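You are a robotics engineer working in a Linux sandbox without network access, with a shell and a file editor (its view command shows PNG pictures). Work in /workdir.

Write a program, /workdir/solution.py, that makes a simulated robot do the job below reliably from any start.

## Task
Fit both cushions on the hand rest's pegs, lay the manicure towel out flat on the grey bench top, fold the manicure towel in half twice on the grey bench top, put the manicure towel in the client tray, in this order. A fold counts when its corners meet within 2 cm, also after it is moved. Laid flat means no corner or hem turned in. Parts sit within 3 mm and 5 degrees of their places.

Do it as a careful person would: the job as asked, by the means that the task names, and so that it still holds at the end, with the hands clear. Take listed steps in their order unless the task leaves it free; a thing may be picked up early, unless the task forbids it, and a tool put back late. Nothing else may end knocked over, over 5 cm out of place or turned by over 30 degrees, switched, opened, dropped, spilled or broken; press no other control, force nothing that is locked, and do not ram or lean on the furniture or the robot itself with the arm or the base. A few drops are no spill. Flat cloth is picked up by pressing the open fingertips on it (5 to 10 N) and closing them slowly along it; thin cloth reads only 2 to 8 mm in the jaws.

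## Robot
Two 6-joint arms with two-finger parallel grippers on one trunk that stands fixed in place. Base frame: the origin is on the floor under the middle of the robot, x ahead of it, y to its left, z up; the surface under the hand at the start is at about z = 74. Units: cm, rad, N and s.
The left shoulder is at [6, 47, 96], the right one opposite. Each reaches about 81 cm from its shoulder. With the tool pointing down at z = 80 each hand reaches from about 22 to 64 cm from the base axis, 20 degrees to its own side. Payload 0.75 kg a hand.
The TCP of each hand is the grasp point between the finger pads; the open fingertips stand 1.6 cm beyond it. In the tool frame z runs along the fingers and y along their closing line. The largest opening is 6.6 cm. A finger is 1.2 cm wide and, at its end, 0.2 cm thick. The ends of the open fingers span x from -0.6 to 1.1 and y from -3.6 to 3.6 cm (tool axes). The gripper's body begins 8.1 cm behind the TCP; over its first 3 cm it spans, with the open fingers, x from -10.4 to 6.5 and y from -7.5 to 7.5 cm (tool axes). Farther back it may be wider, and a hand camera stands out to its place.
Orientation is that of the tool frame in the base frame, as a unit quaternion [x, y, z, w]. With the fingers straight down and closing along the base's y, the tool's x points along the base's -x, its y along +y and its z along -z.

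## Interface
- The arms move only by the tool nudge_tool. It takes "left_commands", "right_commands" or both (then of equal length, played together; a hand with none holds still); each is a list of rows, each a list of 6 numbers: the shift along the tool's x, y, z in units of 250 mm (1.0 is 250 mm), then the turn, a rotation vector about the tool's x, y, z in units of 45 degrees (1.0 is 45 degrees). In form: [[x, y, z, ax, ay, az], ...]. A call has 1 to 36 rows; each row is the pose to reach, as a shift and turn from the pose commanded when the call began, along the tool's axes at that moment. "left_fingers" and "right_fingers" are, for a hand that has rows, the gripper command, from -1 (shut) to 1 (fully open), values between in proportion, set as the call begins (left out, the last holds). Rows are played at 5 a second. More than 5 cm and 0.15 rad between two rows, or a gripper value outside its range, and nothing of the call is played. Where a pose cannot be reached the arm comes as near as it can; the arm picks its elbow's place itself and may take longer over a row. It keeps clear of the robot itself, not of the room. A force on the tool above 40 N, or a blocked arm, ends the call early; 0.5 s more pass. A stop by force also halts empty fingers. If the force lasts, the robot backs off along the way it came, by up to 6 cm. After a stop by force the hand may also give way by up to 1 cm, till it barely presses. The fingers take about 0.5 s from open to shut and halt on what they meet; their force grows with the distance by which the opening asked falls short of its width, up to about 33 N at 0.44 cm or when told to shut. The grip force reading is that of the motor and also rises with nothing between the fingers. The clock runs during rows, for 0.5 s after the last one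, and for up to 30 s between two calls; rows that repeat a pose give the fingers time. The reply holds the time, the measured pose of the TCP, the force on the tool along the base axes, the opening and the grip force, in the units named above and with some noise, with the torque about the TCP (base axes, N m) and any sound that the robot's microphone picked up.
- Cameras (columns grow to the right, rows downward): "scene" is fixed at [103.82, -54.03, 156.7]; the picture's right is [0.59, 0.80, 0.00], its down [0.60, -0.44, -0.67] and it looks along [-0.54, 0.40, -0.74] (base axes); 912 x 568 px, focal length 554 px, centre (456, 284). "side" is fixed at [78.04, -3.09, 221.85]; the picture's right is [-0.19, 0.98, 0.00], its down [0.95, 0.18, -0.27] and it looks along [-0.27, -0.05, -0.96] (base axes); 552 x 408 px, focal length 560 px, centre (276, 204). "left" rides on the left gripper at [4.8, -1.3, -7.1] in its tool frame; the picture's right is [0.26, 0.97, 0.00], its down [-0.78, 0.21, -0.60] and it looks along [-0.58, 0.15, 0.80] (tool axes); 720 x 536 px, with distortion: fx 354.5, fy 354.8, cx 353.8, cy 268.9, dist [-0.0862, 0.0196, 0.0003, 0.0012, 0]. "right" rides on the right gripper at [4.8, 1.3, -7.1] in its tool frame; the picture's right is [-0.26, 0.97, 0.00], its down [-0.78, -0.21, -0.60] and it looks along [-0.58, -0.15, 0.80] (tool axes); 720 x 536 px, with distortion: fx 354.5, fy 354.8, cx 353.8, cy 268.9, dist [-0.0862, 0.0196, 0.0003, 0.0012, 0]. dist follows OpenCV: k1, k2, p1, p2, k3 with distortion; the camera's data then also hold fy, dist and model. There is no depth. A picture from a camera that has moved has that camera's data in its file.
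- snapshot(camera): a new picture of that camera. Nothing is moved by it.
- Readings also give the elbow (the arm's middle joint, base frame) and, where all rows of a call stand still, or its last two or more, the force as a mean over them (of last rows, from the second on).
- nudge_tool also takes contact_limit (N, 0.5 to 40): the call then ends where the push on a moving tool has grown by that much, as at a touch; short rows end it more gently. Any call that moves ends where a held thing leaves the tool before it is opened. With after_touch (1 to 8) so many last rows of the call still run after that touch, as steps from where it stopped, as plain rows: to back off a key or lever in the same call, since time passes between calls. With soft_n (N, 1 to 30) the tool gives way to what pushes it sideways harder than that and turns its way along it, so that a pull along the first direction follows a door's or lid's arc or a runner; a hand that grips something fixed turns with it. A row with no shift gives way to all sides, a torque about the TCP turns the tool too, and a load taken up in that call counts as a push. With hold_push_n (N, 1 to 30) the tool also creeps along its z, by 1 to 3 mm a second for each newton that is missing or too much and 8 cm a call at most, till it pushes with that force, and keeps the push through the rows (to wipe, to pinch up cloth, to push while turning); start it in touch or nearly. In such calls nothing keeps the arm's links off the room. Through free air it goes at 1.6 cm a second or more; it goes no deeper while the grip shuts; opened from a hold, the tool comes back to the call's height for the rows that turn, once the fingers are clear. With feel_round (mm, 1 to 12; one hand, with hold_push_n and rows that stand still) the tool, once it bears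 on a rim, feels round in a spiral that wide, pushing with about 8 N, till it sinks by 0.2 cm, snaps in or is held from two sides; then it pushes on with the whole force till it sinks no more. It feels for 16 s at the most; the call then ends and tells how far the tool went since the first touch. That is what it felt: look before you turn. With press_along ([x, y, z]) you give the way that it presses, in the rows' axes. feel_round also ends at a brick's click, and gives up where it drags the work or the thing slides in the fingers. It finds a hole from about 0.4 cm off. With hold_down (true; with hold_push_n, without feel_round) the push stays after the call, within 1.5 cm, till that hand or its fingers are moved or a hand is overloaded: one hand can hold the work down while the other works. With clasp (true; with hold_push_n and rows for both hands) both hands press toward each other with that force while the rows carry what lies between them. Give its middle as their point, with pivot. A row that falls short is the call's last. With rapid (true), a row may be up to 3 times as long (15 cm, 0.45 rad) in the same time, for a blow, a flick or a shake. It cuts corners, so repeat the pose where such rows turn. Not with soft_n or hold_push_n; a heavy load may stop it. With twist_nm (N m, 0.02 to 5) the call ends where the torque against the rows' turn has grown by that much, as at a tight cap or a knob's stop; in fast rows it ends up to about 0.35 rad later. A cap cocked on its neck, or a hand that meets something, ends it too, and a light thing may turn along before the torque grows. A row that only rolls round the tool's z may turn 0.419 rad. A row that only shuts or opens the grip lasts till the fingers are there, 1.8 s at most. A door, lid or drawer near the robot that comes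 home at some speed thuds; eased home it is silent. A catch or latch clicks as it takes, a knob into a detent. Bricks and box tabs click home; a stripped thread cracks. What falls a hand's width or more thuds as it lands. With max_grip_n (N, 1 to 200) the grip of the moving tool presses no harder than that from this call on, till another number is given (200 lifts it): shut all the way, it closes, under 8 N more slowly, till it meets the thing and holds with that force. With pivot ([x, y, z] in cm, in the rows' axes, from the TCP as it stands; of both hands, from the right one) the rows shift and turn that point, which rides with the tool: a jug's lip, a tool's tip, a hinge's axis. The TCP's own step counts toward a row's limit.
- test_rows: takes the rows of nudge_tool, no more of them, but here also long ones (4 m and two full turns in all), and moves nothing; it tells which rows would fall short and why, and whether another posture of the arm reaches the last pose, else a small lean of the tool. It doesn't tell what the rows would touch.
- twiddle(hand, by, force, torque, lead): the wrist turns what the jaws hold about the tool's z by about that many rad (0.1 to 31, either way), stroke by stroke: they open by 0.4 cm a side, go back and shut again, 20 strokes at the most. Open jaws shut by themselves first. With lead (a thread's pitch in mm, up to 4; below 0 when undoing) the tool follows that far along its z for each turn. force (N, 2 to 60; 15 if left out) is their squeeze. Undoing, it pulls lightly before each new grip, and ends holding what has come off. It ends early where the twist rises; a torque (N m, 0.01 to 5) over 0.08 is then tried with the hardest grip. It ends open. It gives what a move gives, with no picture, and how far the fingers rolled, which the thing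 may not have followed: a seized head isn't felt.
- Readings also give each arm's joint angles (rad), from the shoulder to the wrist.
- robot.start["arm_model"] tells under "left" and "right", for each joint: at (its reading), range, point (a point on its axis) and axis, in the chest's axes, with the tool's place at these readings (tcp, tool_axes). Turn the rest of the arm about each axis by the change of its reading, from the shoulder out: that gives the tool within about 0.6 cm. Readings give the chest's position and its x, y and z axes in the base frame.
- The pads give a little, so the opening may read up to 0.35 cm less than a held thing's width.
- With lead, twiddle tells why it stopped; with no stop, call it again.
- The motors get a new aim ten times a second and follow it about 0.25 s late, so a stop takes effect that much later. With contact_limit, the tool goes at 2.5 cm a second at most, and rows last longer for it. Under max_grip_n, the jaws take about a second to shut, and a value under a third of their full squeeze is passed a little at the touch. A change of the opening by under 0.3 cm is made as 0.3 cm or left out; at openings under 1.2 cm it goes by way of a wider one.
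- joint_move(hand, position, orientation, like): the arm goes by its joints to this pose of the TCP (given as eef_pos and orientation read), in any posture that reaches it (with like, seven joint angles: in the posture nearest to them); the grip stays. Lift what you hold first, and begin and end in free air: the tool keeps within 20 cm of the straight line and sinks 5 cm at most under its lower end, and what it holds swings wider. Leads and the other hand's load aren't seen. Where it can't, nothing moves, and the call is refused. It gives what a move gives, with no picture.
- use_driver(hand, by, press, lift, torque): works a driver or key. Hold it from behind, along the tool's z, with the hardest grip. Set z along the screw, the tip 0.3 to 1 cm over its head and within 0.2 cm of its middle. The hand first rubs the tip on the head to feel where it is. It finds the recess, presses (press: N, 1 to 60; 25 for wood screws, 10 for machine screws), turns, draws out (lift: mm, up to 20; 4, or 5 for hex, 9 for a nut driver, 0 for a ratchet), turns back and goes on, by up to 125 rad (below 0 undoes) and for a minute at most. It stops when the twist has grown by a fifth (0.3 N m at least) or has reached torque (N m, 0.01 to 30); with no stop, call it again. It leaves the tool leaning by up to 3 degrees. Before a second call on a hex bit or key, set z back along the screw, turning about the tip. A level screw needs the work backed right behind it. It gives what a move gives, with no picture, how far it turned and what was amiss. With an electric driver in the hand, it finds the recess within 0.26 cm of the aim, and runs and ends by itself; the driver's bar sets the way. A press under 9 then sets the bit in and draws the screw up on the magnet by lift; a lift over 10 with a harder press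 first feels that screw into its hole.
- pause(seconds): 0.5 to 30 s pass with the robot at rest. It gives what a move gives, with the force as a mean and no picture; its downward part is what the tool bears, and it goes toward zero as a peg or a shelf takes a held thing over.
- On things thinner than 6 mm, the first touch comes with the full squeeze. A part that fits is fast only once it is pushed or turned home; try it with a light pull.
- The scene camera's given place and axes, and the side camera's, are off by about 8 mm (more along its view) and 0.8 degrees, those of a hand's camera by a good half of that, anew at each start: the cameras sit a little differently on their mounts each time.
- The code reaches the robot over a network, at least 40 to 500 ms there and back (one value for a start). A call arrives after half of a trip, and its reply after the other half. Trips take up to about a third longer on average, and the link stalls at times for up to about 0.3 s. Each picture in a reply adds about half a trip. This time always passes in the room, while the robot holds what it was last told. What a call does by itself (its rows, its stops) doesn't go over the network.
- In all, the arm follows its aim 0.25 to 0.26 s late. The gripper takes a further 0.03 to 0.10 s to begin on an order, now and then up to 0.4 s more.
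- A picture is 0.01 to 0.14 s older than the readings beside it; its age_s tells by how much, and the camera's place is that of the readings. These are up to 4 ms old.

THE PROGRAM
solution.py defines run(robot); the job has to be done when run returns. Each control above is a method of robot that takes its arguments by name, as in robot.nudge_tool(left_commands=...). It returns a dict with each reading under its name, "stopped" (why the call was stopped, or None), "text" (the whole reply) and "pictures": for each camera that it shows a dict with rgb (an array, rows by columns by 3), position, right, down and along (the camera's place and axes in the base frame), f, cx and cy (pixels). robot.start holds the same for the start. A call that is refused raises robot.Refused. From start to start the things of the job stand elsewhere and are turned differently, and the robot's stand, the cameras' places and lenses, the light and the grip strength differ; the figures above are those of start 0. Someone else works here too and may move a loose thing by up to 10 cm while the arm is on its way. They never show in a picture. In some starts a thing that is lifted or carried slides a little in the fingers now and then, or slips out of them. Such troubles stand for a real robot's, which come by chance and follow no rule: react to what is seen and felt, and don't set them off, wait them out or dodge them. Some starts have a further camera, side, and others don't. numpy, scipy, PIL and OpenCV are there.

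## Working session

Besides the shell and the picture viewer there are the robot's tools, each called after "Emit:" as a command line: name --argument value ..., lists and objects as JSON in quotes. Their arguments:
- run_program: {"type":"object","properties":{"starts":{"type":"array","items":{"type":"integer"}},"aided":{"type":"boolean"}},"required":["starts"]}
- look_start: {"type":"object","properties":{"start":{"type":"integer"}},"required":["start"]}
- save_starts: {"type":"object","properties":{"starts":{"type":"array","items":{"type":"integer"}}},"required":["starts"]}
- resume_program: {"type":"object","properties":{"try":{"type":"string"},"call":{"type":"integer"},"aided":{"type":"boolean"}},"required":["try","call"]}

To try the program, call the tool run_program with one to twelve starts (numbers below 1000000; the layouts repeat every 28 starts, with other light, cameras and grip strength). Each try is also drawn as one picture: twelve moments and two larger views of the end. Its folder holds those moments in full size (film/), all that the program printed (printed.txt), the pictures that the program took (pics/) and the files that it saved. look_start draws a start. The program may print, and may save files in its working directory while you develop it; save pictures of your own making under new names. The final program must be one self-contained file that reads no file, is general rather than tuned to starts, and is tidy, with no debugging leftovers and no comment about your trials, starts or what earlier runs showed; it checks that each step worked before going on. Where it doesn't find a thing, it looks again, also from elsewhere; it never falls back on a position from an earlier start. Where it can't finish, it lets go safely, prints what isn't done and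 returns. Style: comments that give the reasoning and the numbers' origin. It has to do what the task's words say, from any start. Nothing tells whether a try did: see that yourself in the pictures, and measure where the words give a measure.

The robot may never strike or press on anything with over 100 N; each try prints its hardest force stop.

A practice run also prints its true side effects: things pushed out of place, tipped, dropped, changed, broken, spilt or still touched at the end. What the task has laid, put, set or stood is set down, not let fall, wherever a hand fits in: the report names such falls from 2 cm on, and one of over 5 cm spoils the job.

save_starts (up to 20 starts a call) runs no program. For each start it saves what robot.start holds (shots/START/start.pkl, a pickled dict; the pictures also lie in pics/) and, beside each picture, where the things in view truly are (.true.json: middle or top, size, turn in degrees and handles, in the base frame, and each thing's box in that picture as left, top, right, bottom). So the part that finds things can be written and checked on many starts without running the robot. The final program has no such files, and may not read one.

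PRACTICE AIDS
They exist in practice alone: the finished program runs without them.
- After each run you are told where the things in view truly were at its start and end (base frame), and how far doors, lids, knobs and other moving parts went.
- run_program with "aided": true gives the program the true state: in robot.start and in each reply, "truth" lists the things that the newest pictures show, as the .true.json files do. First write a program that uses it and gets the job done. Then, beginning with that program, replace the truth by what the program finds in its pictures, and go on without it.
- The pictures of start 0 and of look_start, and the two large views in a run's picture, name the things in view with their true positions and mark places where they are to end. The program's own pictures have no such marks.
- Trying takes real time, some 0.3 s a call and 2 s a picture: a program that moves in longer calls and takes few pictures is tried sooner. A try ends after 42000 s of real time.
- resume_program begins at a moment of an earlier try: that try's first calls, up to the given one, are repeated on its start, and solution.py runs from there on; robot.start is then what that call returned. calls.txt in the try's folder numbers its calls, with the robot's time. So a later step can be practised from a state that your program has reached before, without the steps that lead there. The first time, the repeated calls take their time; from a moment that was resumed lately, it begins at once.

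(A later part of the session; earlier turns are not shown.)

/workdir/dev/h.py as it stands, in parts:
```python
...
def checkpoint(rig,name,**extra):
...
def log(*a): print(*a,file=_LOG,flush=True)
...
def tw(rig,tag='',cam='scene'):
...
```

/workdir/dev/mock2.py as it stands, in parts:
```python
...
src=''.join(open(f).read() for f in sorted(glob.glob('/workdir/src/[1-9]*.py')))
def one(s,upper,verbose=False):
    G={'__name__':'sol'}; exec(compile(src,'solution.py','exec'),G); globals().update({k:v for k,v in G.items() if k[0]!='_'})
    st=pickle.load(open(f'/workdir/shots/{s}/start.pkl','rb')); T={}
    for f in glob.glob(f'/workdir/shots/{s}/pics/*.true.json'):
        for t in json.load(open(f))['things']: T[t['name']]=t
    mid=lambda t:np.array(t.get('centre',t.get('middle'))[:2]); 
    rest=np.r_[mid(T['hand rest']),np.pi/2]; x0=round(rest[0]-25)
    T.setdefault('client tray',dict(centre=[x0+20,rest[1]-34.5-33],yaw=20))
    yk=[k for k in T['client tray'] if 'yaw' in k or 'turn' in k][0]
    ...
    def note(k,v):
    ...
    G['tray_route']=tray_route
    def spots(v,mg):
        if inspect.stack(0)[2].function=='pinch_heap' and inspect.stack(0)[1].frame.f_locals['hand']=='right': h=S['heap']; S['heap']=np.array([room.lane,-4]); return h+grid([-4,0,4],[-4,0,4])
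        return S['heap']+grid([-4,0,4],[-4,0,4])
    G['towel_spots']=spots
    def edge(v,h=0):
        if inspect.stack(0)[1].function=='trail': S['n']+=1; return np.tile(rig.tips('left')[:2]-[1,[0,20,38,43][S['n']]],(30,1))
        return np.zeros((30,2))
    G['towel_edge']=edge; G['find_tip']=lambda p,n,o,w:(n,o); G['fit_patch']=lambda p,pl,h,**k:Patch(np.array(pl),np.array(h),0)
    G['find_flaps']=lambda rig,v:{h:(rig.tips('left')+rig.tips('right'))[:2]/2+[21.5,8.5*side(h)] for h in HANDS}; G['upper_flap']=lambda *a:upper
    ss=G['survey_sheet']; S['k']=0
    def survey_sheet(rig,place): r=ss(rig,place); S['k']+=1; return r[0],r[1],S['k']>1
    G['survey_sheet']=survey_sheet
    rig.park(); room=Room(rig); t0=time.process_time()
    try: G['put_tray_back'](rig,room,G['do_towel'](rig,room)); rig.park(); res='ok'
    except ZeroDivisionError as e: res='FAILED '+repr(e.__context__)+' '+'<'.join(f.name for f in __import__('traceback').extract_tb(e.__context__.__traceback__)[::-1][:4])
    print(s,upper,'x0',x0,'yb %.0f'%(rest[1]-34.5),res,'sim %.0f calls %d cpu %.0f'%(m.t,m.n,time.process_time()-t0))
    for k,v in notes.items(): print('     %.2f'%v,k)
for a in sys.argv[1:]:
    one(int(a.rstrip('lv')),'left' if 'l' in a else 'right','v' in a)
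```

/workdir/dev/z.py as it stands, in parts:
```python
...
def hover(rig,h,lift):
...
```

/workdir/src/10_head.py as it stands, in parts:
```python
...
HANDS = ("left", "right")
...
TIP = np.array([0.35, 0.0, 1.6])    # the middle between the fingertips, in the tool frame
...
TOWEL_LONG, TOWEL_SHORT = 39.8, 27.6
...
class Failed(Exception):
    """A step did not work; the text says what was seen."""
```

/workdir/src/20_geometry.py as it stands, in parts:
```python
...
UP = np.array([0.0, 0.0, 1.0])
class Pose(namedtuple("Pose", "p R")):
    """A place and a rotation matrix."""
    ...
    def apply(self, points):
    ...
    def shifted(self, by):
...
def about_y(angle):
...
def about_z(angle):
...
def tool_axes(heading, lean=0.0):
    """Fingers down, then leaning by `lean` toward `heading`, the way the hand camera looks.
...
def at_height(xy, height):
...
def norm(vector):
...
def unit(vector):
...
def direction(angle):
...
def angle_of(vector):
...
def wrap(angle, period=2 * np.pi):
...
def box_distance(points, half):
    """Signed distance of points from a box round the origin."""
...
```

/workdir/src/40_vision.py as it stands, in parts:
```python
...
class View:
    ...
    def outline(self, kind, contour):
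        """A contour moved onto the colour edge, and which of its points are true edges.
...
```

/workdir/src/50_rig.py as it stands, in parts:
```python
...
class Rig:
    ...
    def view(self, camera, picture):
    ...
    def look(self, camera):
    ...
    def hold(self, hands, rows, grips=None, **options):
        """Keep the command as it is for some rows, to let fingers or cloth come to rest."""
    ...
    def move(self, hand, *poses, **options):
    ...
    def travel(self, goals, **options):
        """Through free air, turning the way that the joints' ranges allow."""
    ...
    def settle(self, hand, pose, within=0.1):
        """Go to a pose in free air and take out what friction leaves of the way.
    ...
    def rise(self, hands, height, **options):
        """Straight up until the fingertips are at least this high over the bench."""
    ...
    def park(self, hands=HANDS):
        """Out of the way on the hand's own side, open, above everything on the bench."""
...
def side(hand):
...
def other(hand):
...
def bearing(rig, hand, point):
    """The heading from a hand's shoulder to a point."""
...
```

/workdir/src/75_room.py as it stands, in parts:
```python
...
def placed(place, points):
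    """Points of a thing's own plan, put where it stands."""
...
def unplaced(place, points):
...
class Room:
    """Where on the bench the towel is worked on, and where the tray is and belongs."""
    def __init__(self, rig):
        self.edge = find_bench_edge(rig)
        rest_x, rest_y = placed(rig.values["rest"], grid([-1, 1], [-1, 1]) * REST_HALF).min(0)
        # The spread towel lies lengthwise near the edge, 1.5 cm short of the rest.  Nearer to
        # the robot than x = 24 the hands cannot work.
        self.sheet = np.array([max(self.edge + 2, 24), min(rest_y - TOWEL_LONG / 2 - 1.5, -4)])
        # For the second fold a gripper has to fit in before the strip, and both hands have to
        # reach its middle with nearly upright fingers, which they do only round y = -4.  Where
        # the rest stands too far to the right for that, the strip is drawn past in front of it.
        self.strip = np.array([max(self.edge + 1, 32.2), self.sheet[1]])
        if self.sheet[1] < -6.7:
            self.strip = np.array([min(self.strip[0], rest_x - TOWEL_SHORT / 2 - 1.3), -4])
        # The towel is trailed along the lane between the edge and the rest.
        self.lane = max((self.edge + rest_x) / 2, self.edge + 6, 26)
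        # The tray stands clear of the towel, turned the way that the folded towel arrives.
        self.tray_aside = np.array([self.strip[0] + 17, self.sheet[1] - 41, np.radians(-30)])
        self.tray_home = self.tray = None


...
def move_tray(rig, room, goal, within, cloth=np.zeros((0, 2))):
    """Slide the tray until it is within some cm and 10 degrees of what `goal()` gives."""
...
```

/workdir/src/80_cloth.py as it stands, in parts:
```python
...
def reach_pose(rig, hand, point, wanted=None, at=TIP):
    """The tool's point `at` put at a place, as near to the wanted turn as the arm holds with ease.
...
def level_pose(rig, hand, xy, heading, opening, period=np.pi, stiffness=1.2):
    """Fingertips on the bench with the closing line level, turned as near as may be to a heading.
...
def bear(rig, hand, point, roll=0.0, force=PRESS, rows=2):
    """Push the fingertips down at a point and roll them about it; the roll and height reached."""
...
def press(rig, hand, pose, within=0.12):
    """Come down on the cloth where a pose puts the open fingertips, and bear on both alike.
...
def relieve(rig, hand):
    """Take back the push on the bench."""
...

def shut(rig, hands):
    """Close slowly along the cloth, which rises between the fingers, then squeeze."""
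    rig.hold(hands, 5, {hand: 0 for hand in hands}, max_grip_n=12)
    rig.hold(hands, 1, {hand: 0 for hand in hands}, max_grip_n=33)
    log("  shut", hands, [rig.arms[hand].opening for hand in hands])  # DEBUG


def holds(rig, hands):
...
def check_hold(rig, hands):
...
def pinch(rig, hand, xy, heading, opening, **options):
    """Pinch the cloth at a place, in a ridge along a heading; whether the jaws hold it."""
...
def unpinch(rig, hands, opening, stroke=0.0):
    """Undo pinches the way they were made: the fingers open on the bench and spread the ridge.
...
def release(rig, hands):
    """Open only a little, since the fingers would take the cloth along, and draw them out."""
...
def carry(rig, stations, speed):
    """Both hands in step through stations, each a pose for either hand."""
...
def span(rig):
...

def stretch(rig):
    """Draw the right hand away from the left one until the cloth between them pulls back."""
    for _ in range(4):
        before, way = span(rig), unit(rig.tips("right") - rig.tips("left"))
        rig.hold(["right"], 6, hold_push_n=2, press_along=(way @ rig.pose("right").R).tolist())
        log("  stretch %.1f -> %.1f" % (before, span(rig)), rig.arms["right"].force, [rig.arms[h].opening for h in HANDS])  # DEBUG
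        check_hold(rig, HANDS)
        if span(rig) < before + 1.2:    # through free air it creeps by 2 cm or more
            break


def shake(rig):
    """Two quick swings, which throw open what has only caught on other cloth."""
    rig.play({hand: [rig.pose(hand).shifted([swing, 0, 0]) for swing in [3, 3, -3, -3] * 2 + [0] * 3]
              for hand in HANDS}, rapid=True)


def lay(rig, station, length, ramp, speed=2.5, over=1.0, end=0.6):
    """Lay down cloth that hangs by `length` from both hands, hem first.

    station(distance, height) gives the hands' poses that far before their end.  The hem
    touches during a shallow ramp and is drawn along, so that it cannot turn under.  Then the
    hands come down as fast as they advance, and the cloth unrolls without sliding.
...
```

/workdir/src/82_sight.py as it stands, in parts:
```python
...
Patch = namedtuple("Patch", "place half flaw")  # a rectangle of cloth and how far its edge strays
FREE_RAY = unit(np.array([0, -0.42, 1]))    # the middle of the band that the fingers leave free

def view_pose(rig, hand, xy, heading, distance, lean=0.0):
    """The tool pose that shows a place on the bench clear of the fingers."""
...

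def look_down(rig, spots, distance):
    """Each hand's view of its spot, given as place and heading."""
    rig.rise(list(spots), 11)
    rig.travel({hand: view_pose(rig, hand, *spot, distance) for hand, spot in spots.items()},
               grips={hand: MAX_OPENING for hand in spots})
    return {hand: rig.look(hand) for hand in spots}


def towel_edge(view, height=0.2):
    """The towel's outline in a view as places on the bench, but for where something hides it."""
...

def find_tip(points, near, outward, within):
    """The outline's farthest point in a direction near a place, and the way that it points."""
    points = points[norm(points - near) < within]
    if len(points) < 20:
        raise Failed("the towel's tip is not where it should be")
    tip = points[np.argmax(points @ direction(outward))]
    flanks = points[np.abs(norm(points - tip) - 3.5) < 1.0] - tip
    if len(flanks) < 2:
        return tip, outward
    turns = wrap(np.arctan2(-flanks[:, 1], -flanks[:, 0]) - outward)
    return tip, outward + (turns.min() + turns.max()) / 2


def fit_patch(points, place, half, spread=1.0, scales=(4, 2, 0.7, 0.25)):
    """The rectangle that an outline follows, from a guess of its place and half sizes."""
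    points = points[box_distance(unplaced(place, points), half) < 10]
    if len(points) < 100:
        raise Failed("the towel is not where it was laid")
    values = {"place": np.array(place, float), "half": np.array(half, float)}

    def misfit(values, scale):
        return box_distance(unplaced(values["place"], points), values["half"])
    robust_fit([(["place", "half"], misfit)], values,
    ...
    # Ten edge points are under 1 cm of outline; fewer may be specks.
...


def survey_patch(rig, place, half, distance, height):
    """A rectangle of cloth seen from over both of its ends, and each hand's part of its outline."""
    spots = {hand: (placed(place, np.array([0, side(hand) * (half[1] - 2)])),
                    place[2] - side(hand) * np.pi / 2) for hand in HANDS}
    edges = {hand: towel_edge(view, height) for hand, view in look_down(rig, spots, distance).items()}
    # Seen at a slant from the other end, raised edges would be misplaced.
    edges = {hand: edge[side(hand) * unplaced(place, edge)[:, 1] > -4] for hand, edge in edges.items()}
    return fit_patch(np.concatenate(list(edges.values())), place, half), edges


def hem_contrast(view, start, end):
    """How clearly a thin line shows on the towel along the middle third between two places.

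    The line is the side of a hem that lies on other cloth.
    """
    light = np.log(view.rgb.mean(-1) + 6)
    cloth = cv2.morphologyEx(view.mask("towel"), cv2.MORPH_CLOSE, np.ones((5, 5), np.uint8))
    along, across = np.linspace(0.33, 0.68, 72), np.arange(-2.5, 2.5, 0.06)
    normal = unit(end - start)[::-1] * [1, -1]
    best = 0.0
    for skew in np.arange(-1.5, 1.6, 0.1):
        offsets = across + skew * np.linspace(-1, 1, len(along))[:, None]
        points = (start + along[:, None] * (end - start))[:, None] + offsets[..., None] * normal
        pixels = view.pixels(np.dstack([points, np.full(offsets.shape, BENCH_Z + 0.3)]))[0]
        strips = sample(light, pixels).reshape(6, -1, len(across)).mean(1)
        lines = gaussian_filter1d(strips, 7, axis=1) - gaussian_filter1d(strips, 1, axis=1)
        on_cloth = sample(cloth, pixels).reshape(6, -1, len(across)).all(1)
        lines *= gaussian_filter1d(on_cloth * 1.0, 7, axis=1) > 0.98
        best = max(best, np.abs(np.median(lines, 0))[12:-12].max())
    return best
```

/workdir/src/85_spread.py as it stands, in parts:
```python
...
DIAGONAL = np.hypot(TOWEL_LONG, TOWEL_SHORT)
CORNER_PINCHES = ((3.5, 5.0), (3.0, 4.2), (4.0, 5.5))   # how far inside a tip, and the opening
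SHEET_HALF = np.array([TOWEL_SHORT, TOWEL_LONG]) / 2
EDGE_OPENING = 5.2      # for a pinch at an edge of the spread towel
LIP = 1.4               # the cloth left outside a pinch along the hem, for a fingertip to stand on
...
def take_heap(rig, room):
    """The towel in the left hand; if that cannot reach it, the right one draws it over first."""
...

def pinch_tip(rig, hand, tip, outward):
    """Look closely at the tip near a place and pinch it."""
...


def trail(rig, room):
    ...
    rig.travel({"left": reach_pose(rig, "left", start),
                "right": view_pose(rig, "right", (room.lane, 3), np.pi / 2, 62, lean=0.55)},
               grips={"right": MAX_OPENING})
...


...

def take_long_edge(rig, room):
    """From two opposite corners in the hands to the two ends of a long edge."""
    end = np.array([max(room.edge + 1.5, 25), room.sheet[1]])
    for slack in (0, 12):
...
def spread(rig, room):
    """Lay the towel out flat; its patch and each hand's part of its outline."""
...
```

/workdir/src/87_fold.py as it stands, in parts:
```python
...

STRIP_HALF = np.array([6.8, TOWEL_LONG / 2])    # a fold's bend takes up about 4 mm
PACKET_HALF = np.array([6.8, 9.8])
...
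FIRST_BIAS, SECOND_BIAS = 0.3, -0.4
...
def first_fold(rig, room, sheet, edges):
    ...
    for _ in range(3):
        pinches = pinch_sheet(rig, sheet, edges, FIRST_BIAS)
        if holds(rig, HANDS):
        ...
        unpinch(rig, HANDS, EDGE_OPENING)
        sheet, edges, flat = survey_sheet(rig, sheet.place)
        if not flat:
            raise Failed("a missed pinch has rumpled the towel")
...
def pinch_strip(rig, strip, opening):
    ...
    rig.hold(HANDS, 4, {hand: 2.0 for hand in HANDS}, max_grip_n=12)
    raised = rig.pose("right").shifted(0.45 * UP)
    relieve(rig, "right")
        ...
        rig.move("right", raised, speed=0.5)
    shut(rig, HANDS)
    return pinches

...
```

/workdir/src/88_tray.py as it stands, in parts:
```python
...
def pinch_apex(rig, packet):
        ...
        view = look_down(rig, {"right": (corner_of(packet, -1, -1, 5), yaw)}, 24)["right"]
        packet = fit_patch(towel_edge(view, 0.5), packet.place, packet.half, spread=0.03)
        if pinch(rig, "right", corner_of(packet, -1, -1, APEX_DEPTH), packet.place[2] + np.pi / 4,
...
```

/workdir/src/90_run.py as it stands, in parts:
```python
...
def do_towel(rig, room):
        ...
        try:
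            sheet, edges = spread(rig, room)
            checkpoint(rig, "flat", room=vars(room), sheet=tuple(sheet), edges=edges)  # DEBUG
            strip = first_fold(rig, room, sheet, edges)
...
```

View /workdir/v/a.png

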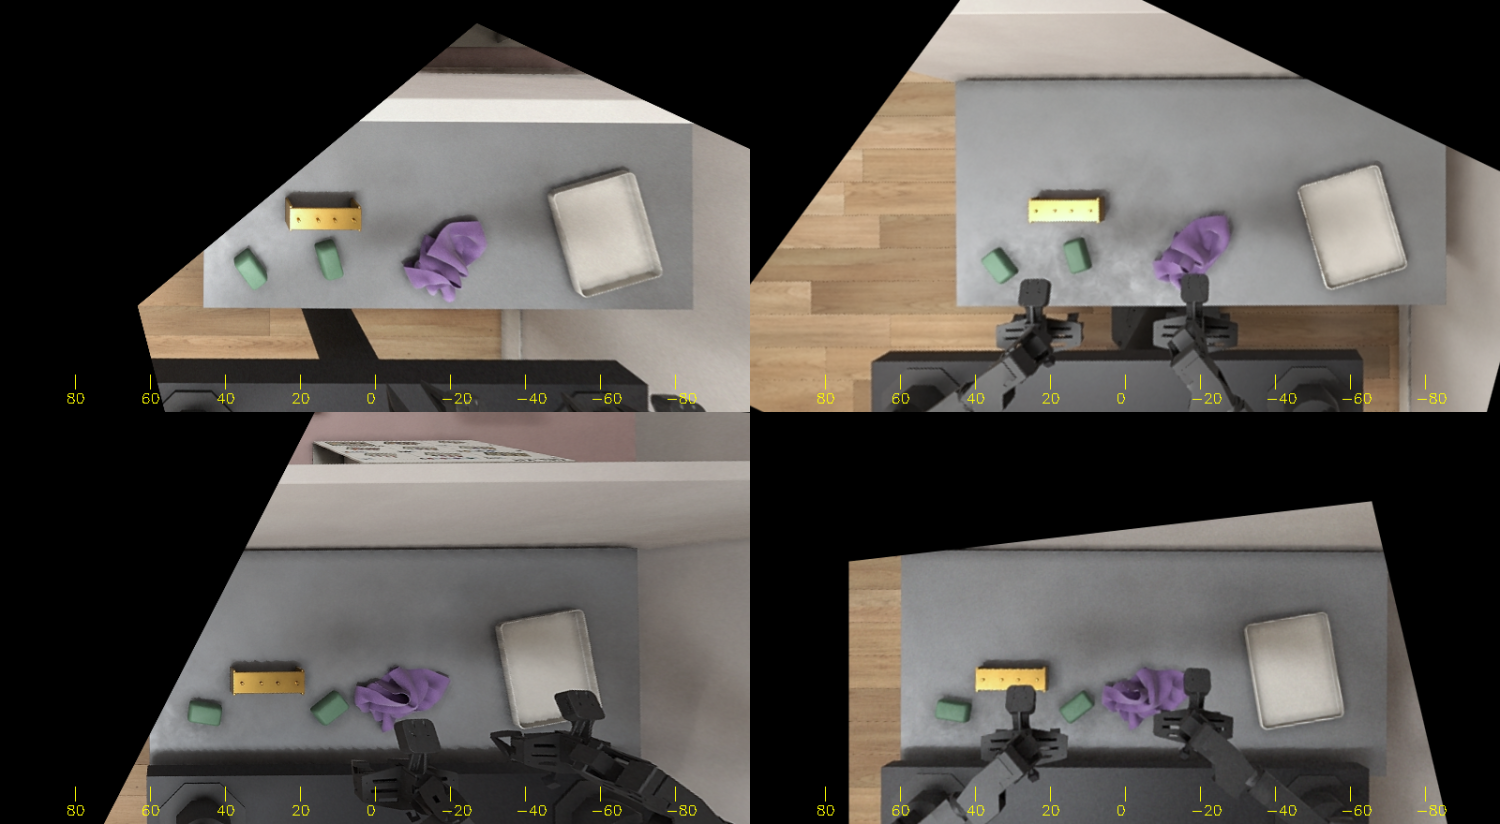

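```bash
cd /workdir; python3 - <<'P'
def sub(f,a,b):
    s=open(f).read(); assert s.count(a)==1,(f,a,s.count(a)); open(f,'w').write(s.replace(a,b))
def cut(f,a,b,new):
    s=open(f).read(); i=s.index(a); j=s.index(b,i) if b else len(s); open(f,'w').write(s[:i]+new+s[j:])
sub('src/75_room.py','''        # The towel is trailed along the lane between the edge and the rest.
        self.lane = max((self.edge + rest_x) / 2, self.edge + 6, 26)
''','''        # The towel is trailed along the lane between the edge and the rest, as far as the right
        # hand still reaches its tip.  The bench goes on for 39 cm from the rest's right end.
        self.lane = max((self.edge + rest_x) / 2, self.edge + 6, 26)
        self.lane_end = min(rest_y + 35, 45)
''')
cut('src/80_cloth.py','def stretch(rig):','def shake(rig):','''def stretch(rig):
    """Draw the hands apart until the cloth between them holds them back, then ease it again.

    The arms give way by about 1 cm for 5 N, and that shows in their readings.
    """
    def part(by):
        way = unit(rig.tips("left") - rig.tips("right"))
        carry(rig, [{hand: rig.pose(hand).shifted(side(hand) * by / 2 * way) for hand in HANDS}], 0.5)
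    missing = 0.0
    for _ in range(10):
        wanted = span(rig) + 1.8
        part(1.8)
        check_hold(rig, HANDS)
        missing = max(missing + wanted - span(rig) - 0.15, 0)   # friction takes a little each time
        log("  stretch %.2f %.2f" % (span(rig), missing), rig.arms["left"].force, rig.arms["right"].force, [rig.arms[h].opening for h in HANDS])  # DEBUG
        if missing > 0.7:
            break
    part(-missing)
    log("  eased %.2f" % span(rig))  # DEBUG


''')
sub('src/80_cloth.py','''def shut(rig, hands):''','''def hover(rig, hand, gap):
    """From bearing on the cloth to a small gap over it; the shoulder's friction takes some tries."""
    raised = rig.pose(hand).shifted(gap * UP)
    relieve(rig, hand)
    for _ in range(7):
        if rig.pose(hand).p[2] > raised.p[2] - 0.12:
            break
        rig.move(hand, raised, speed=0.5)
    log("  hover %.2f" % (rig.pose(hand).p[2] - raised.p[2] + gap))  # DEBUG


def shut(rig, hands):''')
cut('src/87_fold.py','    raised = rig.pose("right").shifted(0.45 * UP)','    shut(rig, HANDS)\n    return pinches','    hover(rig, "right", 0.45)\n')
cut('src/82_sight.py','def survey_patch(','def hem_contrast','''def survey_patch(rig, place, half, distance, height):
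    """A rectangle of cloth seen from over both of its ends, and each hand's part of its outline.

    The cameras sit 15 degrees round on the hands; the lean puts them right over the edges.
    """
    spots = {hand: (placed(place, np.array([0, side(hand) * (half[1] - 3)])),
                    place[2] - side(hand) * np.radians(105)) for hand in HANDS}
    views = look_down(rig, spots, distance, lean=-0.12)
    edges = {hand: towel_edge(view, height) for hand, view in views.items()}
    # Seen at a slant from the other end, raised edges would be misplaced.
    edges = {hand: edge[side(hand) * unplaced(place, edge)[:, 1] > -4] for hand, edge in edges.items()}
    return fit_patch(np.concatenate(list(edges.values())), place, half), edges


def refit_patch(patch, points, scales=(0.7, 0.25)):
    """A patch moved onto a part of its outline, as one hand has seen it."""
    return fit_patch(points, patch.place, patch.half, spread=0.03, scales=scales)


def corner_of(patch, x, y, inset=0.0):
    """A patch's corner by the signs of its x and y, or a point that far inside it."""
    return placed(patch.place, (patch.half - inset / np.sqrt(2)) * [x, y])


def find_flaps(rig, view):
    """Up to two tips of the cloth that lies beyond the hands, the right one first.

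    A tip is the outermost point for a wide fan of directions; each comes with their middle.
    """
    middle = (rig.tips("left") + rig.tips("right"))[:2] / 2
    points = np.r_[towel_edge(view) - middle, [[0, 0]]]
    points = points[norm(points) < 36]
    angles = np.radians(np.arange(-75, 76, 3))
    outermost = points[np.argmax(points @ direction(angles), 0)]
    tips = []
    for fan in sorted(norm(outermost[:, None] - outermost) < 1.2, key=sum, reverse=True):
        tip = outermost[fan].mean(0)
        if fan.sum() >= 4 and tip[0] > 9 and all(norm(middle + tip - t.place) > 6 for t in tips):
            tips.append(Tip(middle + tip, angles[fan].mean()))
    log("  flaps", view.camera, [(t.place - middle, int(np.degrees(t.outward))) for t in tips])  # DEBUG
    return sorted(tips[:2], key=lambda tip: tip.place[1])


''')
sub('src/82_sight.py','''def look_down(rig, spots, distance):''','''def look_down(rig, spots, distance, lean=0.0):''')
sub('src/82_sight.py','view_pose(rig, hand, *spot, distance) for','view_pose(rig, hand, *spot, distance, lean) for')
sub('src/82_sight.py','''FREE_RAY =''','''Tip = namedtuple("Tip", "place outward")        # a corner of the cloth and the way that it points
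FREE_RAY =''')
cut('src/82_sight.py','def find_tip(','def fit_patch','''def find_tip(points, near, within):
    """The outline's farthest point near a tip, the way that it points, and the way that it does."""
    points = points[norm(points - near.place) < within + 4.5]
    close = points[norm(points - near.place) < within]
    if len(close) < 20:
        raise Failed("the towel's tip is not where it should be")
    place = close[np.argmax(close @ direction(near.outward))]
    flanks = points[np.abs(norm(points - place) - 3.5) < 1.0] - place
    if len(flanks) < 2:
        return Tip(place, near.outward)
    turns = wrap(np.arctan2(-flanks[:, 1], -flanks[:, 0]) - near.outward)
    return Tip(place, near.outward + (turns.min() + turns.max()) / 2)


'''.replace("The outline's farthest point near a tip, the way that it points, and the way that it does.","The tip of an outline near a roughly known one; it points along the middle of its flanks."))
cut('src/85_spread.py','def pinch_tip(',None,'''def pinch_tip(rig, hand, tip, within=9.0):
    """Look closely at a tip that is known to within some cm, and pinch it."""
    for depth, opening in CORNER_PINCHES:
        spot = (tip.place - 4 * direction(tip.outward), bearing(rig, hand, tip.place))
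        tip = find_tip(towel_edge(look_down(rig, {hand: spot}, 25)[hand]), tip, within)
        log(" tip", hand, tip.place, "%.0f" % np.degrees(tip.outward))  # DEBUG
        if pinch(rig, hand, tip.place - depth * direction(tip.outward), tip.outward, opening):
            return
    raise Failed("the fingers do not get hold of the towel's tip")


def trail(rig, room):
    """Let the towel hang from the left hand and draw it out along the lane; its far tip.

    From a corner it hangs by 44 cm.  That tip touches on a shallow ramp and is drawn along.
    """
    rig.rise(["left"], 14, speed=2)
    rig.rise(["right"], 14)
    shoulder = rig.arms["left"].shoulder
    first = shoulder[1] - np.sqrt(70.5 ** 2 - (room.lane - shoulder[0]) ** 2)  # at the arm's reach
    way = [at_height((room.lane, y), height)
           for y, height in ((first, DIAGONAL - 1), (room.lane_end - 42, 40), (room.lane_end, 1.2))]
    rig.travel({"left": reach_pose(rig, "left", way[0]),
                "right": view_pose(rig, "right", (room.lane, room.lane_end - 37), np.pi / 2, 62, 0.55)},
               grips={"right": MAX_OPENING})
    rig.hold(["left"], 5)
    tw(rig, "hang")  # DEBUG
    check_hold(rig, ["left"])
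    rig.move("left", *[reach_pose(rig, "left", point) for point in np.linspace(*way[1:], 7)], speed=2.5)
    check_hold(rig, ["left"])
    edge = towel_edge(rig.look("right")) - way[-1][:2]
    tw(rig, "trailed")  # DEBUG
    if len(edge) < 20:
        raise Failed("the trailed towel is not to be seen")
    farthest = edge[norm(edge).argmax()]
    return Tip(way[-1][:2] + farthest, angle_of(farthest))


def take_diagonal(rig, room, trailed):
    """From a hold in the left hand, already trailed so many times, to two opposite corners."""
    for count in range(trailed, 7):
        tip = trail(rig, room)
        if count == 0:
            move_tray(rig, room, lambda: room.tray_aside, 2.0)
            tw(rig, "tray aside")  # DEBUG
        length = norm(tip.place - rig.tips("left")[:2])
        log("trail", count, tip.place, "%.1f" % length)  # DEBUG
        # From 3.5 cm inside a corner the opposite one is 45 cm away and the next farthest 38,
        # but the bend round the fingers may take up 8 cm.  The second tip is mostly a corner.
        if count > 0 and length > (40.5 if count == 1 else 35):
            pinch_tip(rig, "right", tip)
            return
        release(rig, ["left"])
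        pinch_tip(rig, "left", tip)
    raise Failed("the towel does not trail from a corner")


def corner_station(rig, middle, width):
    """Both hands' poses for holding two corners on either side of a point."""
    return {hand: reach_pose(rig, hand, middle + [0, side(hand) * width / 2, 0],
                             tool_axes(-side(hand) * np.pi / 4, 0.1)) for hand in HANDS}


def hoist(rig, room):
    """Lift the towel clear of the bench with both hands and pull it taut; their distance."""
    rig.rise(HANDS, 15, speed=2)
    rig.travel(corner_station(rig, at_height(room.sheet + [7, 0], 36), span(rig) - 0.5), speed=2)
    stretch(rig)
    tw(rig, "  up")  # DEBUG
    return span(rig)


def shake_out(rig, end, way, short=0.0):
    """Shake the hoisted towel and lay it down, going `way` along x.

    It hangs by 22 cm both from a diagonal and from a long edge.  The hands stop `short`
    before and over their end.
    """
    def station(distance, height):
        middle = at_height(end - [way * max(distance, short), 0], max(height, short))
        return corner_station(rig, middle, width)
    width = span(rig) - 0.5
    shake(rig)
    lay(rig, station, 22, ramp=7, speed=3.2)


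def upper_flap(rig, view, tips):
    """The hand on the side of the flap that lies on top: its long hem shows on the other one."""
    scores = {}
    for hand, tip in tips.items():
        corner = rig.tips(other(hand))[:2] - [0, 2.5 * side(hand)]
        facing = unit(corner - tip.place)[::-1] * [-1, 1] * side(hand)
        # A hem that faces away from the camera does not show even if it is on top.
        in_sight = np.clip(3 * unit(view.pose.p[:2] - tip.place) @ facing, 0, 1)
        scores[hand] = hem_contrast(view, tip.place, corner) - 0.015 * in_sight
        log("  hem", hand, "%.3f %.3f" % (scores[hand], in_sight))  # DEBUG
    return max(scores, key=scores.get)


def change_over(rig, room):
    """Lay down the towel that hangs from its diagonal, and move one hand to the upper flap's tip."""
    end = np.array([max(room.edge + 1.5, 26), room.sheet[1]])
    shake_out(rig, end, -1)
    views = {camera: rig.look(camera) for camera in rig.fixed_cameras}
    found = max((find_flaps(rig, view) for view in views.values()), key=len)
    checkpoint(rig, "M", room=vars(room))  # DEBUG
    if not found:
        raise Failed("the towel's flaps are not to be seen")
    if len(found) == 1:
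        hand, tip = "left" if found[0].place[1] > end[1] else "right", found[0]
    else:
        tips = {"right": found[0], "left": found[1]}
        hand = upper_flap(rig, views["scene"], tips)
        tip = tips[hand]
    log("upper", hand)  # DEBUG
    if hand == "left":  # its flap is hard to reach: draw it up to 5 cm short of the rest
        closer = np.array([max(room.edge, 26) - end[0], np.clip(end[1] + 16.5 - tip.place[1], 0, 8)])
        carry(rig, [{h: rig.pose(h).shifted(np.r_[closer, 0.3]) for h in HANDS}], 1.5)
        tip = Tip(tip.place + closer, tip.outward)
    release(rig, [hand])
    pinch_tip(rig, hand, tip, within=5)
    tw(rig, "adjacent")  # DEBUG


def take_long_edge(rig, room):
    """From a heap to the towel hoisted by the two ends of a long edge.

    Pinched 3.5 cm inside its corners, the diagonal spans up to 41.4 cm, a long edge 34.8 and
    a short one 22.6; cloth that winds round the fingers takes up some of that.
    """
    take_heap(rig, room)
    take_diagonal(rig, room, 0)
    checkpoint(rig, "diag", room=vars(room))  # DEBUG
    diagonal = 30   # a shorter span is believed as long as the trail speaks for a diagonal
    for _ in range(6):
        width = hoist(rig, room)
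        if width > diagonal:
            change_over(rig, room)
            diagonal = 36.5
        elif width > 26:
            return
        else:
            rig.hold(["right"], 3, {"right": MAX_OPENING})
            rig.move("right", rig.pose("right").shifted([0, -12, 6]))
            take_diagonal(rig, room, 2)
            diagonal = 30
    raise Failed("the hands do not get the ends of a long edge")


# ---------------------------------------------------------------- laying it flat

Curl = namedtuple("Curl", "hand tip depth")     # a corner that is turned in by some depth


def survey_sheet(rig, place):
    """The towel as it lies, each hand's part of its outline, and its curled corners.

    It is flat if there are none; where more than its corners is amiss, they are None.
    """
    sheet, edges = survey_patch(rig, place, SHEET_HALF, 28, 0.2)
    # A hem that is turned in by 1 cm takes that much from the outline.
    if sheet.flaw > 3.5 or np.abs(sheet.half - SHEET_HALF).max() > 0.45:
        return sheet, edges, None
    curls = []
    for hand, edge in edges.items():
        own = refit_patch(sheet, edge)
        inside = -box_distance(unplaced(own.place, edge), own.half)
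        for x in (-1, 1):
            tip = Tip(corner_of(own, x, side(hand)), own.place[2] + np.arctan2(side(hand), x))
            gaps = norm(edge - tip.place)
            log("  corner", hand, x, "%.2f %.2f" % (gaps.min(), inside[gaps < gaps.min() + 1].max()))  # DEBUG
            # A flat tip shows to within 0.3 cm.  One that is only hidden leaves no cut across it.
            if gaps.min() > 0.75 and inside[gaps < gaps.min() + 1].max() > 0.4:
                curls.append(Curl(hand, tip, gaps.min()))
    explained = 0.7 * max((curl.depth for curl in curls), default=0)
    return sheet, edges, curls if sheet.flaw < 0.85 + explained else None


def uncurl(rig, curl):
    """Turn a corner out and press it flat; False if the hand cannot get at it.

    The shut fingers hover inside the curl and open along the corner's diagonal, which moves
    one of them outward at an even height.
    """
    hand, outward = curl.hand, direction(curl.tip.outward)
    last = 0.7 + MAX_OPENING / 2    # from here the outer finger stands 0.7 cm inside the tip
    first = max(last, 2 * curl.depth + 1.2)
    try:
        pose = level_pose(rig, hand, curl.tip.place - last * outward, curl.tip.outward + np.pi / 2,
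                          MAX_OPENING, stiffness=5)
    except Failed:
        return False
    along = pose.R[:2, 1] @ outward
    if abs(along) < 0.97:
        return False
    start = pose.shifted(np.r_[(last - first) * outward, 0])
    rig.rise([hand], 10)
    rig.travel({hand: start.shifted(10 * UP)}, grips={hand: 0.3})
    rig.settle(hand, start.shifted(1.6 * UP), 0.2)
    rig.move(hand, start.shifted(0.4 * UP), speed=0.4)
    bear(rig, hand, start.apply(TIP), rows=6)
    hover(rig, hand, 0.5)
    rig.hold([hand], 4, {hand: MAX_OPENING})
    rig.move(hand, Pose(np.r_[pose.p[:2], rig.pose(hand).p[2]], pose.R), speed=0.5)
    tw(rig, "  skimmed")  # DEBUG
    bear(rig, hand, pose.apply(TIP), roll=-0.03 * along, rows=10)
    tw(rig, "  pressed")  # DEBUG
    rig.move(hand, rig.pose(hand).shifted(5 * UP), speed=1.0)
    return True


def pinch_sheet(rig, patches, line):
    """Pinch both short edges `line` cm beyond their middles, each as its own hand has seen it."""
    pinches = {}
    for hand, own in patches.items():
        xy = placed(own.place, np.array([line, side(hand) * (own.half[1] - 2)]))
        pinches[hand] = level_pose(rig, hand, xy, own.place[2] - side(hand) * np.pi / 2, EDGE_OPENING,
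                                   period=2 * np.pi, stiffness=5)
    rig.travel({hand: pose.shifted(6 * UP) for hand, pose in pinches.items()},
               grips={hand: EDGE_OPENING for hand in HANDS}, max_grip_n=33)
    for hand in HANDS:
        press(rig, hand, pinches[hand])
    shut(rig, HANDS)
    tw(rig, "  pinched")  # DEBUG
    return pinches


def pinch_hem(rig, place, edges):
    """Pinch both ends of a ridge along the near hem, however the rest of the towel lies."""
    near = {hand: edge[unplaced(place, edge)[:, 0] < 0] for hand, edge in edges.items()}
    sheet = fit_patch(np.concatenate(list(near.values())), place, SHEET_HALF, spread=0.03)
    patches = {hand: refit_patch(sheet, edge[norm(edge - corner_of(sheet, -1, side(hand))) < 12],
                                 scales=(2, 0.7, 0.25)) for hand, edge in near.items()}
    hem = norm(corner_of(patches["left"], -1, 1) - corner_of(patches["right"], -1, -1))
    if abs(hem - TOWEL_LONG) > 7 or any(abs(own.place[2]) > 0.7 for own in patches.values()):
        raise Failed("the towel has not opened out")
    return pinch_sheet(rig, patches, LIP + EDGE_OPENING / 2 - SHEET_HALF[0])


def lay_away(rig, room):
    """Lay the hoisted towel down with its free hem near the robot; its place."""
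    hem = np.array([max(room.edge + 4, 27), room.sheet[1] - 1.5])
    # Stopping short keeps the left gripper's body over the cushions.
    shake_out(rig, hem + [22, 0], 1, short=4)
    release(rig, HANDS)
    return np.r_[hem + [SHEET_HALF[0], 0], 0]


def lay_sheet(rig, room, pinches):
    """Lift the towel by the ridge along its near hem and lay it out flat; its place."""
    def station(xy, height, width, tilt=0.0):
        return {hand: reach_pose(rig, hand, at_height(xy + [0, side(hand) * width / 2], height),
                                 about_y(tilt) @ tool_axes(-side(hand) * np.pi / 2, np.arccos(-pose.R[2, 2])))
                for hand, pose in pinches.items()}
    end = room.sheet + [LIP + 8, 0]
    rig.rise(HANDS, 4, speed=1.5)
    carry(rig, [station(end + [3, 0], 28, span(rig) - 0.8)], 2)
    stretch(rig)
    width = span(rig)
    tw(rig, "  up")  # DEBUG
    shake(rig)
    # The fingers land backing off by 1 cm and pointing toward the robot, so that the lip of
    # cloth under them lands that way too.  Then they tip over onto it and stroke the ridge out.
    lay(rig, lambda distance, height: station(end + [distance - 1, 0], max(height, 2), width, 0.2 * (height < 9)),
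        TOWEL_SHORT - LIP - EDGE_OPENING, ramp=5, speed=3.2)
    carry(rig, [station(end - [0.3, 0], 0.9, width, 0.2), station(end, 0.5, width, -0.08)], 0.7)
    tw(rig, "  down")  # DEBUG
    unpinch(rig, HANDS, 4.0, stroke=6.5)
    return np.r_[room.sheet + [SHEET_HALF[0], 0], 0]


def flatten(rig, room):
    """From the towel hoisted by a long edge to the flat one's patch and outlines."""
    place, rounds = lay_away(rig, room), 0
    for _ in range(10):
        sheet, edges, curls = survey_sheet(rig, place)
        tw(rig, "sheet %s" % (curls and [(c.hand, round(c.depth, 2)) for c in curls]))  # DEBUG
        if curls == []:
            return sheet, edges
        checkpoint(rig, "rough%d" % _, room=vars(room), sheet=tuple(sheet), edges=edges, place=place)  # DEBUG
        rounds += 1
        if curls and rounds <= 2 and all(uncurl(rig, curl) for curl in curls):
            continue
        pinches, rounds = pinch_hem(rig, place, edges), 0
        if not holds(rig, HANDS):
            unpinch(rig, HANDS, EDGE_OPENING)
        elif curls and any(np.cos(curl.tip.outward) > 0 for curl in curls):
            hoist(rig, room)    # this turns the towel round: its far corners come near
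            place = lay_away(rig, room)
        else:
            place = lay_sheet(rig, room, pinches)
    raise Failed("a corner or hem stays turned in")
''')
sub('src/87_fold.py','''        pinches = pinch_sheet(rig, sheet, edges, FIRST_BIAS)''','''        pinches = pinch_sheet(rig, {hand: refit_patch(sheet, edges[hand]) for hand in HANDS}, FIRST_BIAS)''')
sub('src/87_fold.py','''        sheet, edges, flat = survey_sheet(rig, sheet.place)
        if not flat:''','''        sheet, edges, curls = survey_sheet(rig, sheet.place)
        if curls != []:''')
sub('src/87_fold.py','STRIP_HALF = np.array([6.8,','STRIP_HALF = np.array([6.9,')
sub('src/90_run.py','''            sheet, edges = spread(rig, room)
''','''            take_long_edge(rig, room)
            sheet, edges = flatten(rig, room)
''')
sub('src/88_tray.py','packet = fit_patch(towel_edge(view, 0.5), packet.place, packet.half, spread=0.03)','packet = refit_patch(packet, towel_edge(view, 0.5), scales=(4, 2, 0.7, 0.25))')
P
grep -n "hem\b" src/85_spread.py | head -3; sed -n 1,16p src/85_spread.py
```

```text
7:# laid with these toward the robot, taken up neatly along their hem, and laid once more.
13:LIP = 1.4               # the cloth left outside a pinch along the hem, for a fingertip to stand on
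140:    """The hand on the side of the flap that lies on top: its long hem shows on the other one."""
# ---------------------------------------------------------------- spreading the towel
#
# Trailed from any point, the towel ends in a corner; trailed from that one, in the opposite
# corner.  Held by these two it hangs in two flaps, whose tips are the other corners.  One
# hand changes over to such a tip, and the towel hangs open from a long edge.  Corners that
# were pinched like that come down twisted, but those that hung free lie flat; so the towel is
# laid with these toward the robot, taken up neatly along their hem, and laid once more.

DIAGONAL = np.hypot(TOWEL_LONG, TOWEL_SHORT)
CORNER_PINCHES = ((3.5, 5.0), (3.0, 4.2), (4.0, 5.5))   # how far inside a tip, and the opening
SHEET_HALF = np.array([TOWEL_SHORT, TOWEL_LONG]) / 2
EDGE_OPENING = 5.2      # for a pinch at an edge of the spread towel
LIP = 1.4               # the cloth left outside a pinch along the hem, for a fingertip to stand on


def pinch_heap(rig, hand):
```

```bash
cd /workdir; python3 - <<'P'
def sub(f,a,b):
    s=open(f).read(); assert s.count(a)==1,(f,a,s.count(a)); open(f,'w').write(s.replace(a,b))
f='src/85_spread.py'
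sub(f,'''                                 about_y(tilt) @ tool_axes(-side(hand) * np.pi / 2, np.arccos(-pose.R[2, 2])))
                for hand, pose in pinches.items()}
''','''                                 about_y(tilt) @ square[hand]) for hand in HANDS}
    square = {hand: about_z(-wrap(angle_of(pose.R[:, 1]), np.pi)) @ pose.R for hand, pose in pinches.items()}
''')
sub(f,'''[:, 0] < 0] for hand, edge in edges.items()}''','''[:, 0] < -2] for hand, edge in edges.items()}''')
sub(f,'''side(hand))) < 12],''','''side(hand))) < 10],''')
sub(f,'''all(uncurl(rig, curl) for curl in curls)''','''sum(uncurl(rig, curl) for curl in curls)''')
sub(f,'''    first = shoulder[1] - np.sqrt(70.5 ** 2 - (room.lane - shoulder[0]) ** 2)  # at the arm's reach
''','''    # At that height the arm reaches 70 cm; beyond y = -16 the towel would hang on the right hand.
    first = max(shoulder[1] - np.sqrt(70.5 ** 2 - (room.lane - shoulder[0]) ** 2), -16)
''')
sub(f,'(room.lane, room.lane_end - 37), np.pi / 2, 62, 0.55)','(room.lane, 3), np.pi / 2, 62, lean=0.55)')
sub(f,'''    if len(found) == 1:
''','''    if norm(found[0].place - found[-1].place) > 29:     # flaps' tips are 17 cm apart
        return  # it hangs from a long edge already
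    if len(found) == 1:
''')
f='dev/mock2.py'
s=open(f).read()
a=s.index("    G['towel_edge']=edge;"); b=s.index("    rig.park(); room=Room(rig)")
s=s[:a]+'''    G['towel_edge']=edge; G['find_tip']=lambda p,n,w:n; G['fit_patch']=lambda p,pl,h,**k:Patch(np.array(pl),np.array(h),0)
    G['find_flaps']=lambda rig,v:[Tip((rig.tips('left')+rig.tips('right'))[:2]/2+[20.5,8.5*side(h)],.4*side(h)) for h in HANDS[::-1]]; G['upper_flap']=lambda *a:upper
    S['w']=[40.5,34,36,36,36,36]
    def stretch(rig):
        by=S['w'].pop(0)-span(rig); way=unit(rig.tips("left")-rig.tips("right")); carry(rig,[{h:rig.pose(h).shifted(side(h)*by/2*way) for h in HANDS}],.3)
    G['stretch']=stretch
    S['k']=0
    def survey_sheet(rig,place):
        sh,ed=G['survey_patch'](rig,place,SHEET_HALF,28,.2); S['k']+=1
        cu=[Curl(h,Tip(corner_of(sh,x,side(h)),np.arctan2(side(h),x)),1.2) for h in HANDS for x in (-1,1)]
        return sh,ed,[None,cu,cu[1:2],None,[],[]][S['k']-1] if curly else [None,[]][S['k']-1]
    G['survey_sheet']=survey_sheet
    un=G['uncurl']
    def uncurl(rig,c):
        r=un(rig,c)
        if not r: note('no uncurl %s %.0f'%(c.hand,np.degrees(c.tip.outward)),0)
        return r
    G['uncurl']=uncurl
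'''+s[b:]
s=s.replace("def one(s,upper,verbose=False):","def one(s,upper,verbose=False,curly=False):").replace("a.rstrip('lv')","a.rstrip('lvc')").replace("'v' in a)","'v' in a,'c' in a)")
open(f,'w').write(s)
P
(python3 dev/mock2.py 0lc 5 4lc > /tmp/m1.txt 2>&1 &  python3 dev/mock2.py 14lc 7lc 1lc > /tmp/m2.txt 2>&1; wait); cat /tmp/m1.txt /tmp/m2.txt
```

```text
0 left x0 34 yb -10 ok sim 749 calls 381 cpu 3
     0.00 no uncurl left 45 <genexpr><flatten
     0.23 rest left release<lay_away<flatten
     0.58 rest left bear<press<pinch_sheet
     0.18 hands pinch_strip<second_fold
     -0.01 ease left settle<press<pinch_strip
     1.00 hands settle<press<pinch_strip
     -0.09 ease left press<pinch_strip<second_fold
     0.00 hands press<pinch_strip<second_fold
     -0.27 ease left bear<press<pinch_strip
     0.20 hands bear<press<pinch_strip
     -0.13 ease left pinch_strip<second_fold
     0.23 hands bear<relieve<hover
     -0.13 ease left shut<pinch_strip<second_fold
     0.29 hands lift_fold<second_fold
     0.52 hands lay<second_fold
     -0.64 bench left lay<second_fold
     -0.64 bench left release<second_fold
     0.00 ease left release<second_fold
     -0.19 ease left part_hands<second_fold
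     -0.12 ease left park<second_fold
5 right x0 29 yb -10 ok sim 565 calls 273 cpu 2
     0.22 hands pinch_strip<second_fold
     -0.56 ease left pinch_strip<second_fold
     -0.08 ease left settle<press<pinch_strip
     -0.14 hands press<pinch_strip<second_fold
     0.20 hands bear<press<pinch_strip
     -0.04 ease left bear<press<pinch_strip
     0.23 hands bear<relieve<hover
     0.47 hands lift_fold<second_fold
     0.55 hands lay<second_fold
     -0.39 ease left lay<second_fold
     1.38 bench left lay<second_fold
     -1.46 ease left release<second_fold
     1.38 bench left release<second_fold
     -1.27 ease left part_hands<second_fold
4 left x0 29 yb -20 ok sim 757 calls 380 cpu 3
     0.35 rest left lay<shake_out<lay_away
     0.00 no uncurl left 45 <genexpr><flatten
     0.25 rest left settle<press<pinch_sheet
     -0.32 rest left press<pinch_sheet<first_fold
     -0.23 rest left bear<press<pinch_sheet
     -0.01 ease left bear<press<pinch_sheet
     0.06 rest left shut<pinch_sheet<first_fold
     0.53 hands pinch_strip<second_fold
     -0.31 ease left pinch_strip<second_fold
     0.73 hands press<pinch_strip<second_fold
     0.59 hands bear<press<pinch_strip
     0.76 hands bear<relieve<hover
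     0.24 hands lift_fold<second_fold
     0.61 hands lay<second_fold
     -0.84 ease left release<second_fold
     -0.65 ease left part_hands<second_fold
14 left x0 14 yb -5 ok sim 719 calls 359 cpu 2
     -0.13 rest left lay_sheet<flatten
     0.58 hands pinch_strip<second_fold
     -0.31 ease left pinch_strip<second_fold
     0.74 hands press<pinch_strip<second_fold
     0.60 hands bear<press<pinch_strip
     0.78 hands bear<relieve<hover
     0.24 hands lift_fold<second_fold
     0.61 hands lay<second_fold
     -0.84 ease left release<second_fold
     -0.65 ease left part_hands<second_fold
7 left x0 19 yb -10 ok sim 770 calls 381 cpu 2
     0.60 rest left bear<press<pinch
     -0.92 rest left lay_sheet<flatten
     0.23 hands pinch_strip<second_fold
     -0.56 ease left pinch_strip<second_fold
     -0.08 ease left settle<press<pinch_strip
     -0.14 hands press<pinch_strip<second_fold
     0.20 hands bear<press<pinch_strip
     -0.04 ease left bear<press<pinch_strip
     0.23 hands bear<relieve<hover
     0.46 hands lift_fold<second_fold
     0.54 hands lay<second_fold
     -0.39 ease left lay<second_fold
     1.38 bench left lay<second_fold
     -1.46 ease left release<second_fold
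     1.38 bench left release<second_fold
     -1.27 ease left part_hands<second_fold
1 left x0 24 yb -15 ok sim 765 calls 382 cpu 2
     -0.22 rest left settle<uncurl<<genexpr>
     -0.73 rest left uncurl<<genexpr><flatten
     -0.80 rest left bear<uncurl<<genexpr>
     -0.80 rest left bear<relieve<hover
     0.01 ease left bear<uncurl<<genexpr>
     0.32 rest left hover<uncurl<<genexpr>
     -0.18 ease right bear<press<pinch_strip
     -0.59 ease left pinch_strip<second_fold
     0.45 hands settle<press<pinch_strip
     -0.11 ease left settle<press<pinch_strip
     0.02 ease left press<pinch_strip<second_fold
     0.88 hands press<pinch_strip<second_fold
     -0.05 ease right pinch_strip<second_fold
     -0.05 ease right bear<relieve<hover
     0.82 hands lift_fold<second_fold
     -0.31 ease left lay<second_fold
     -0.37 ease left release<second_fold
```

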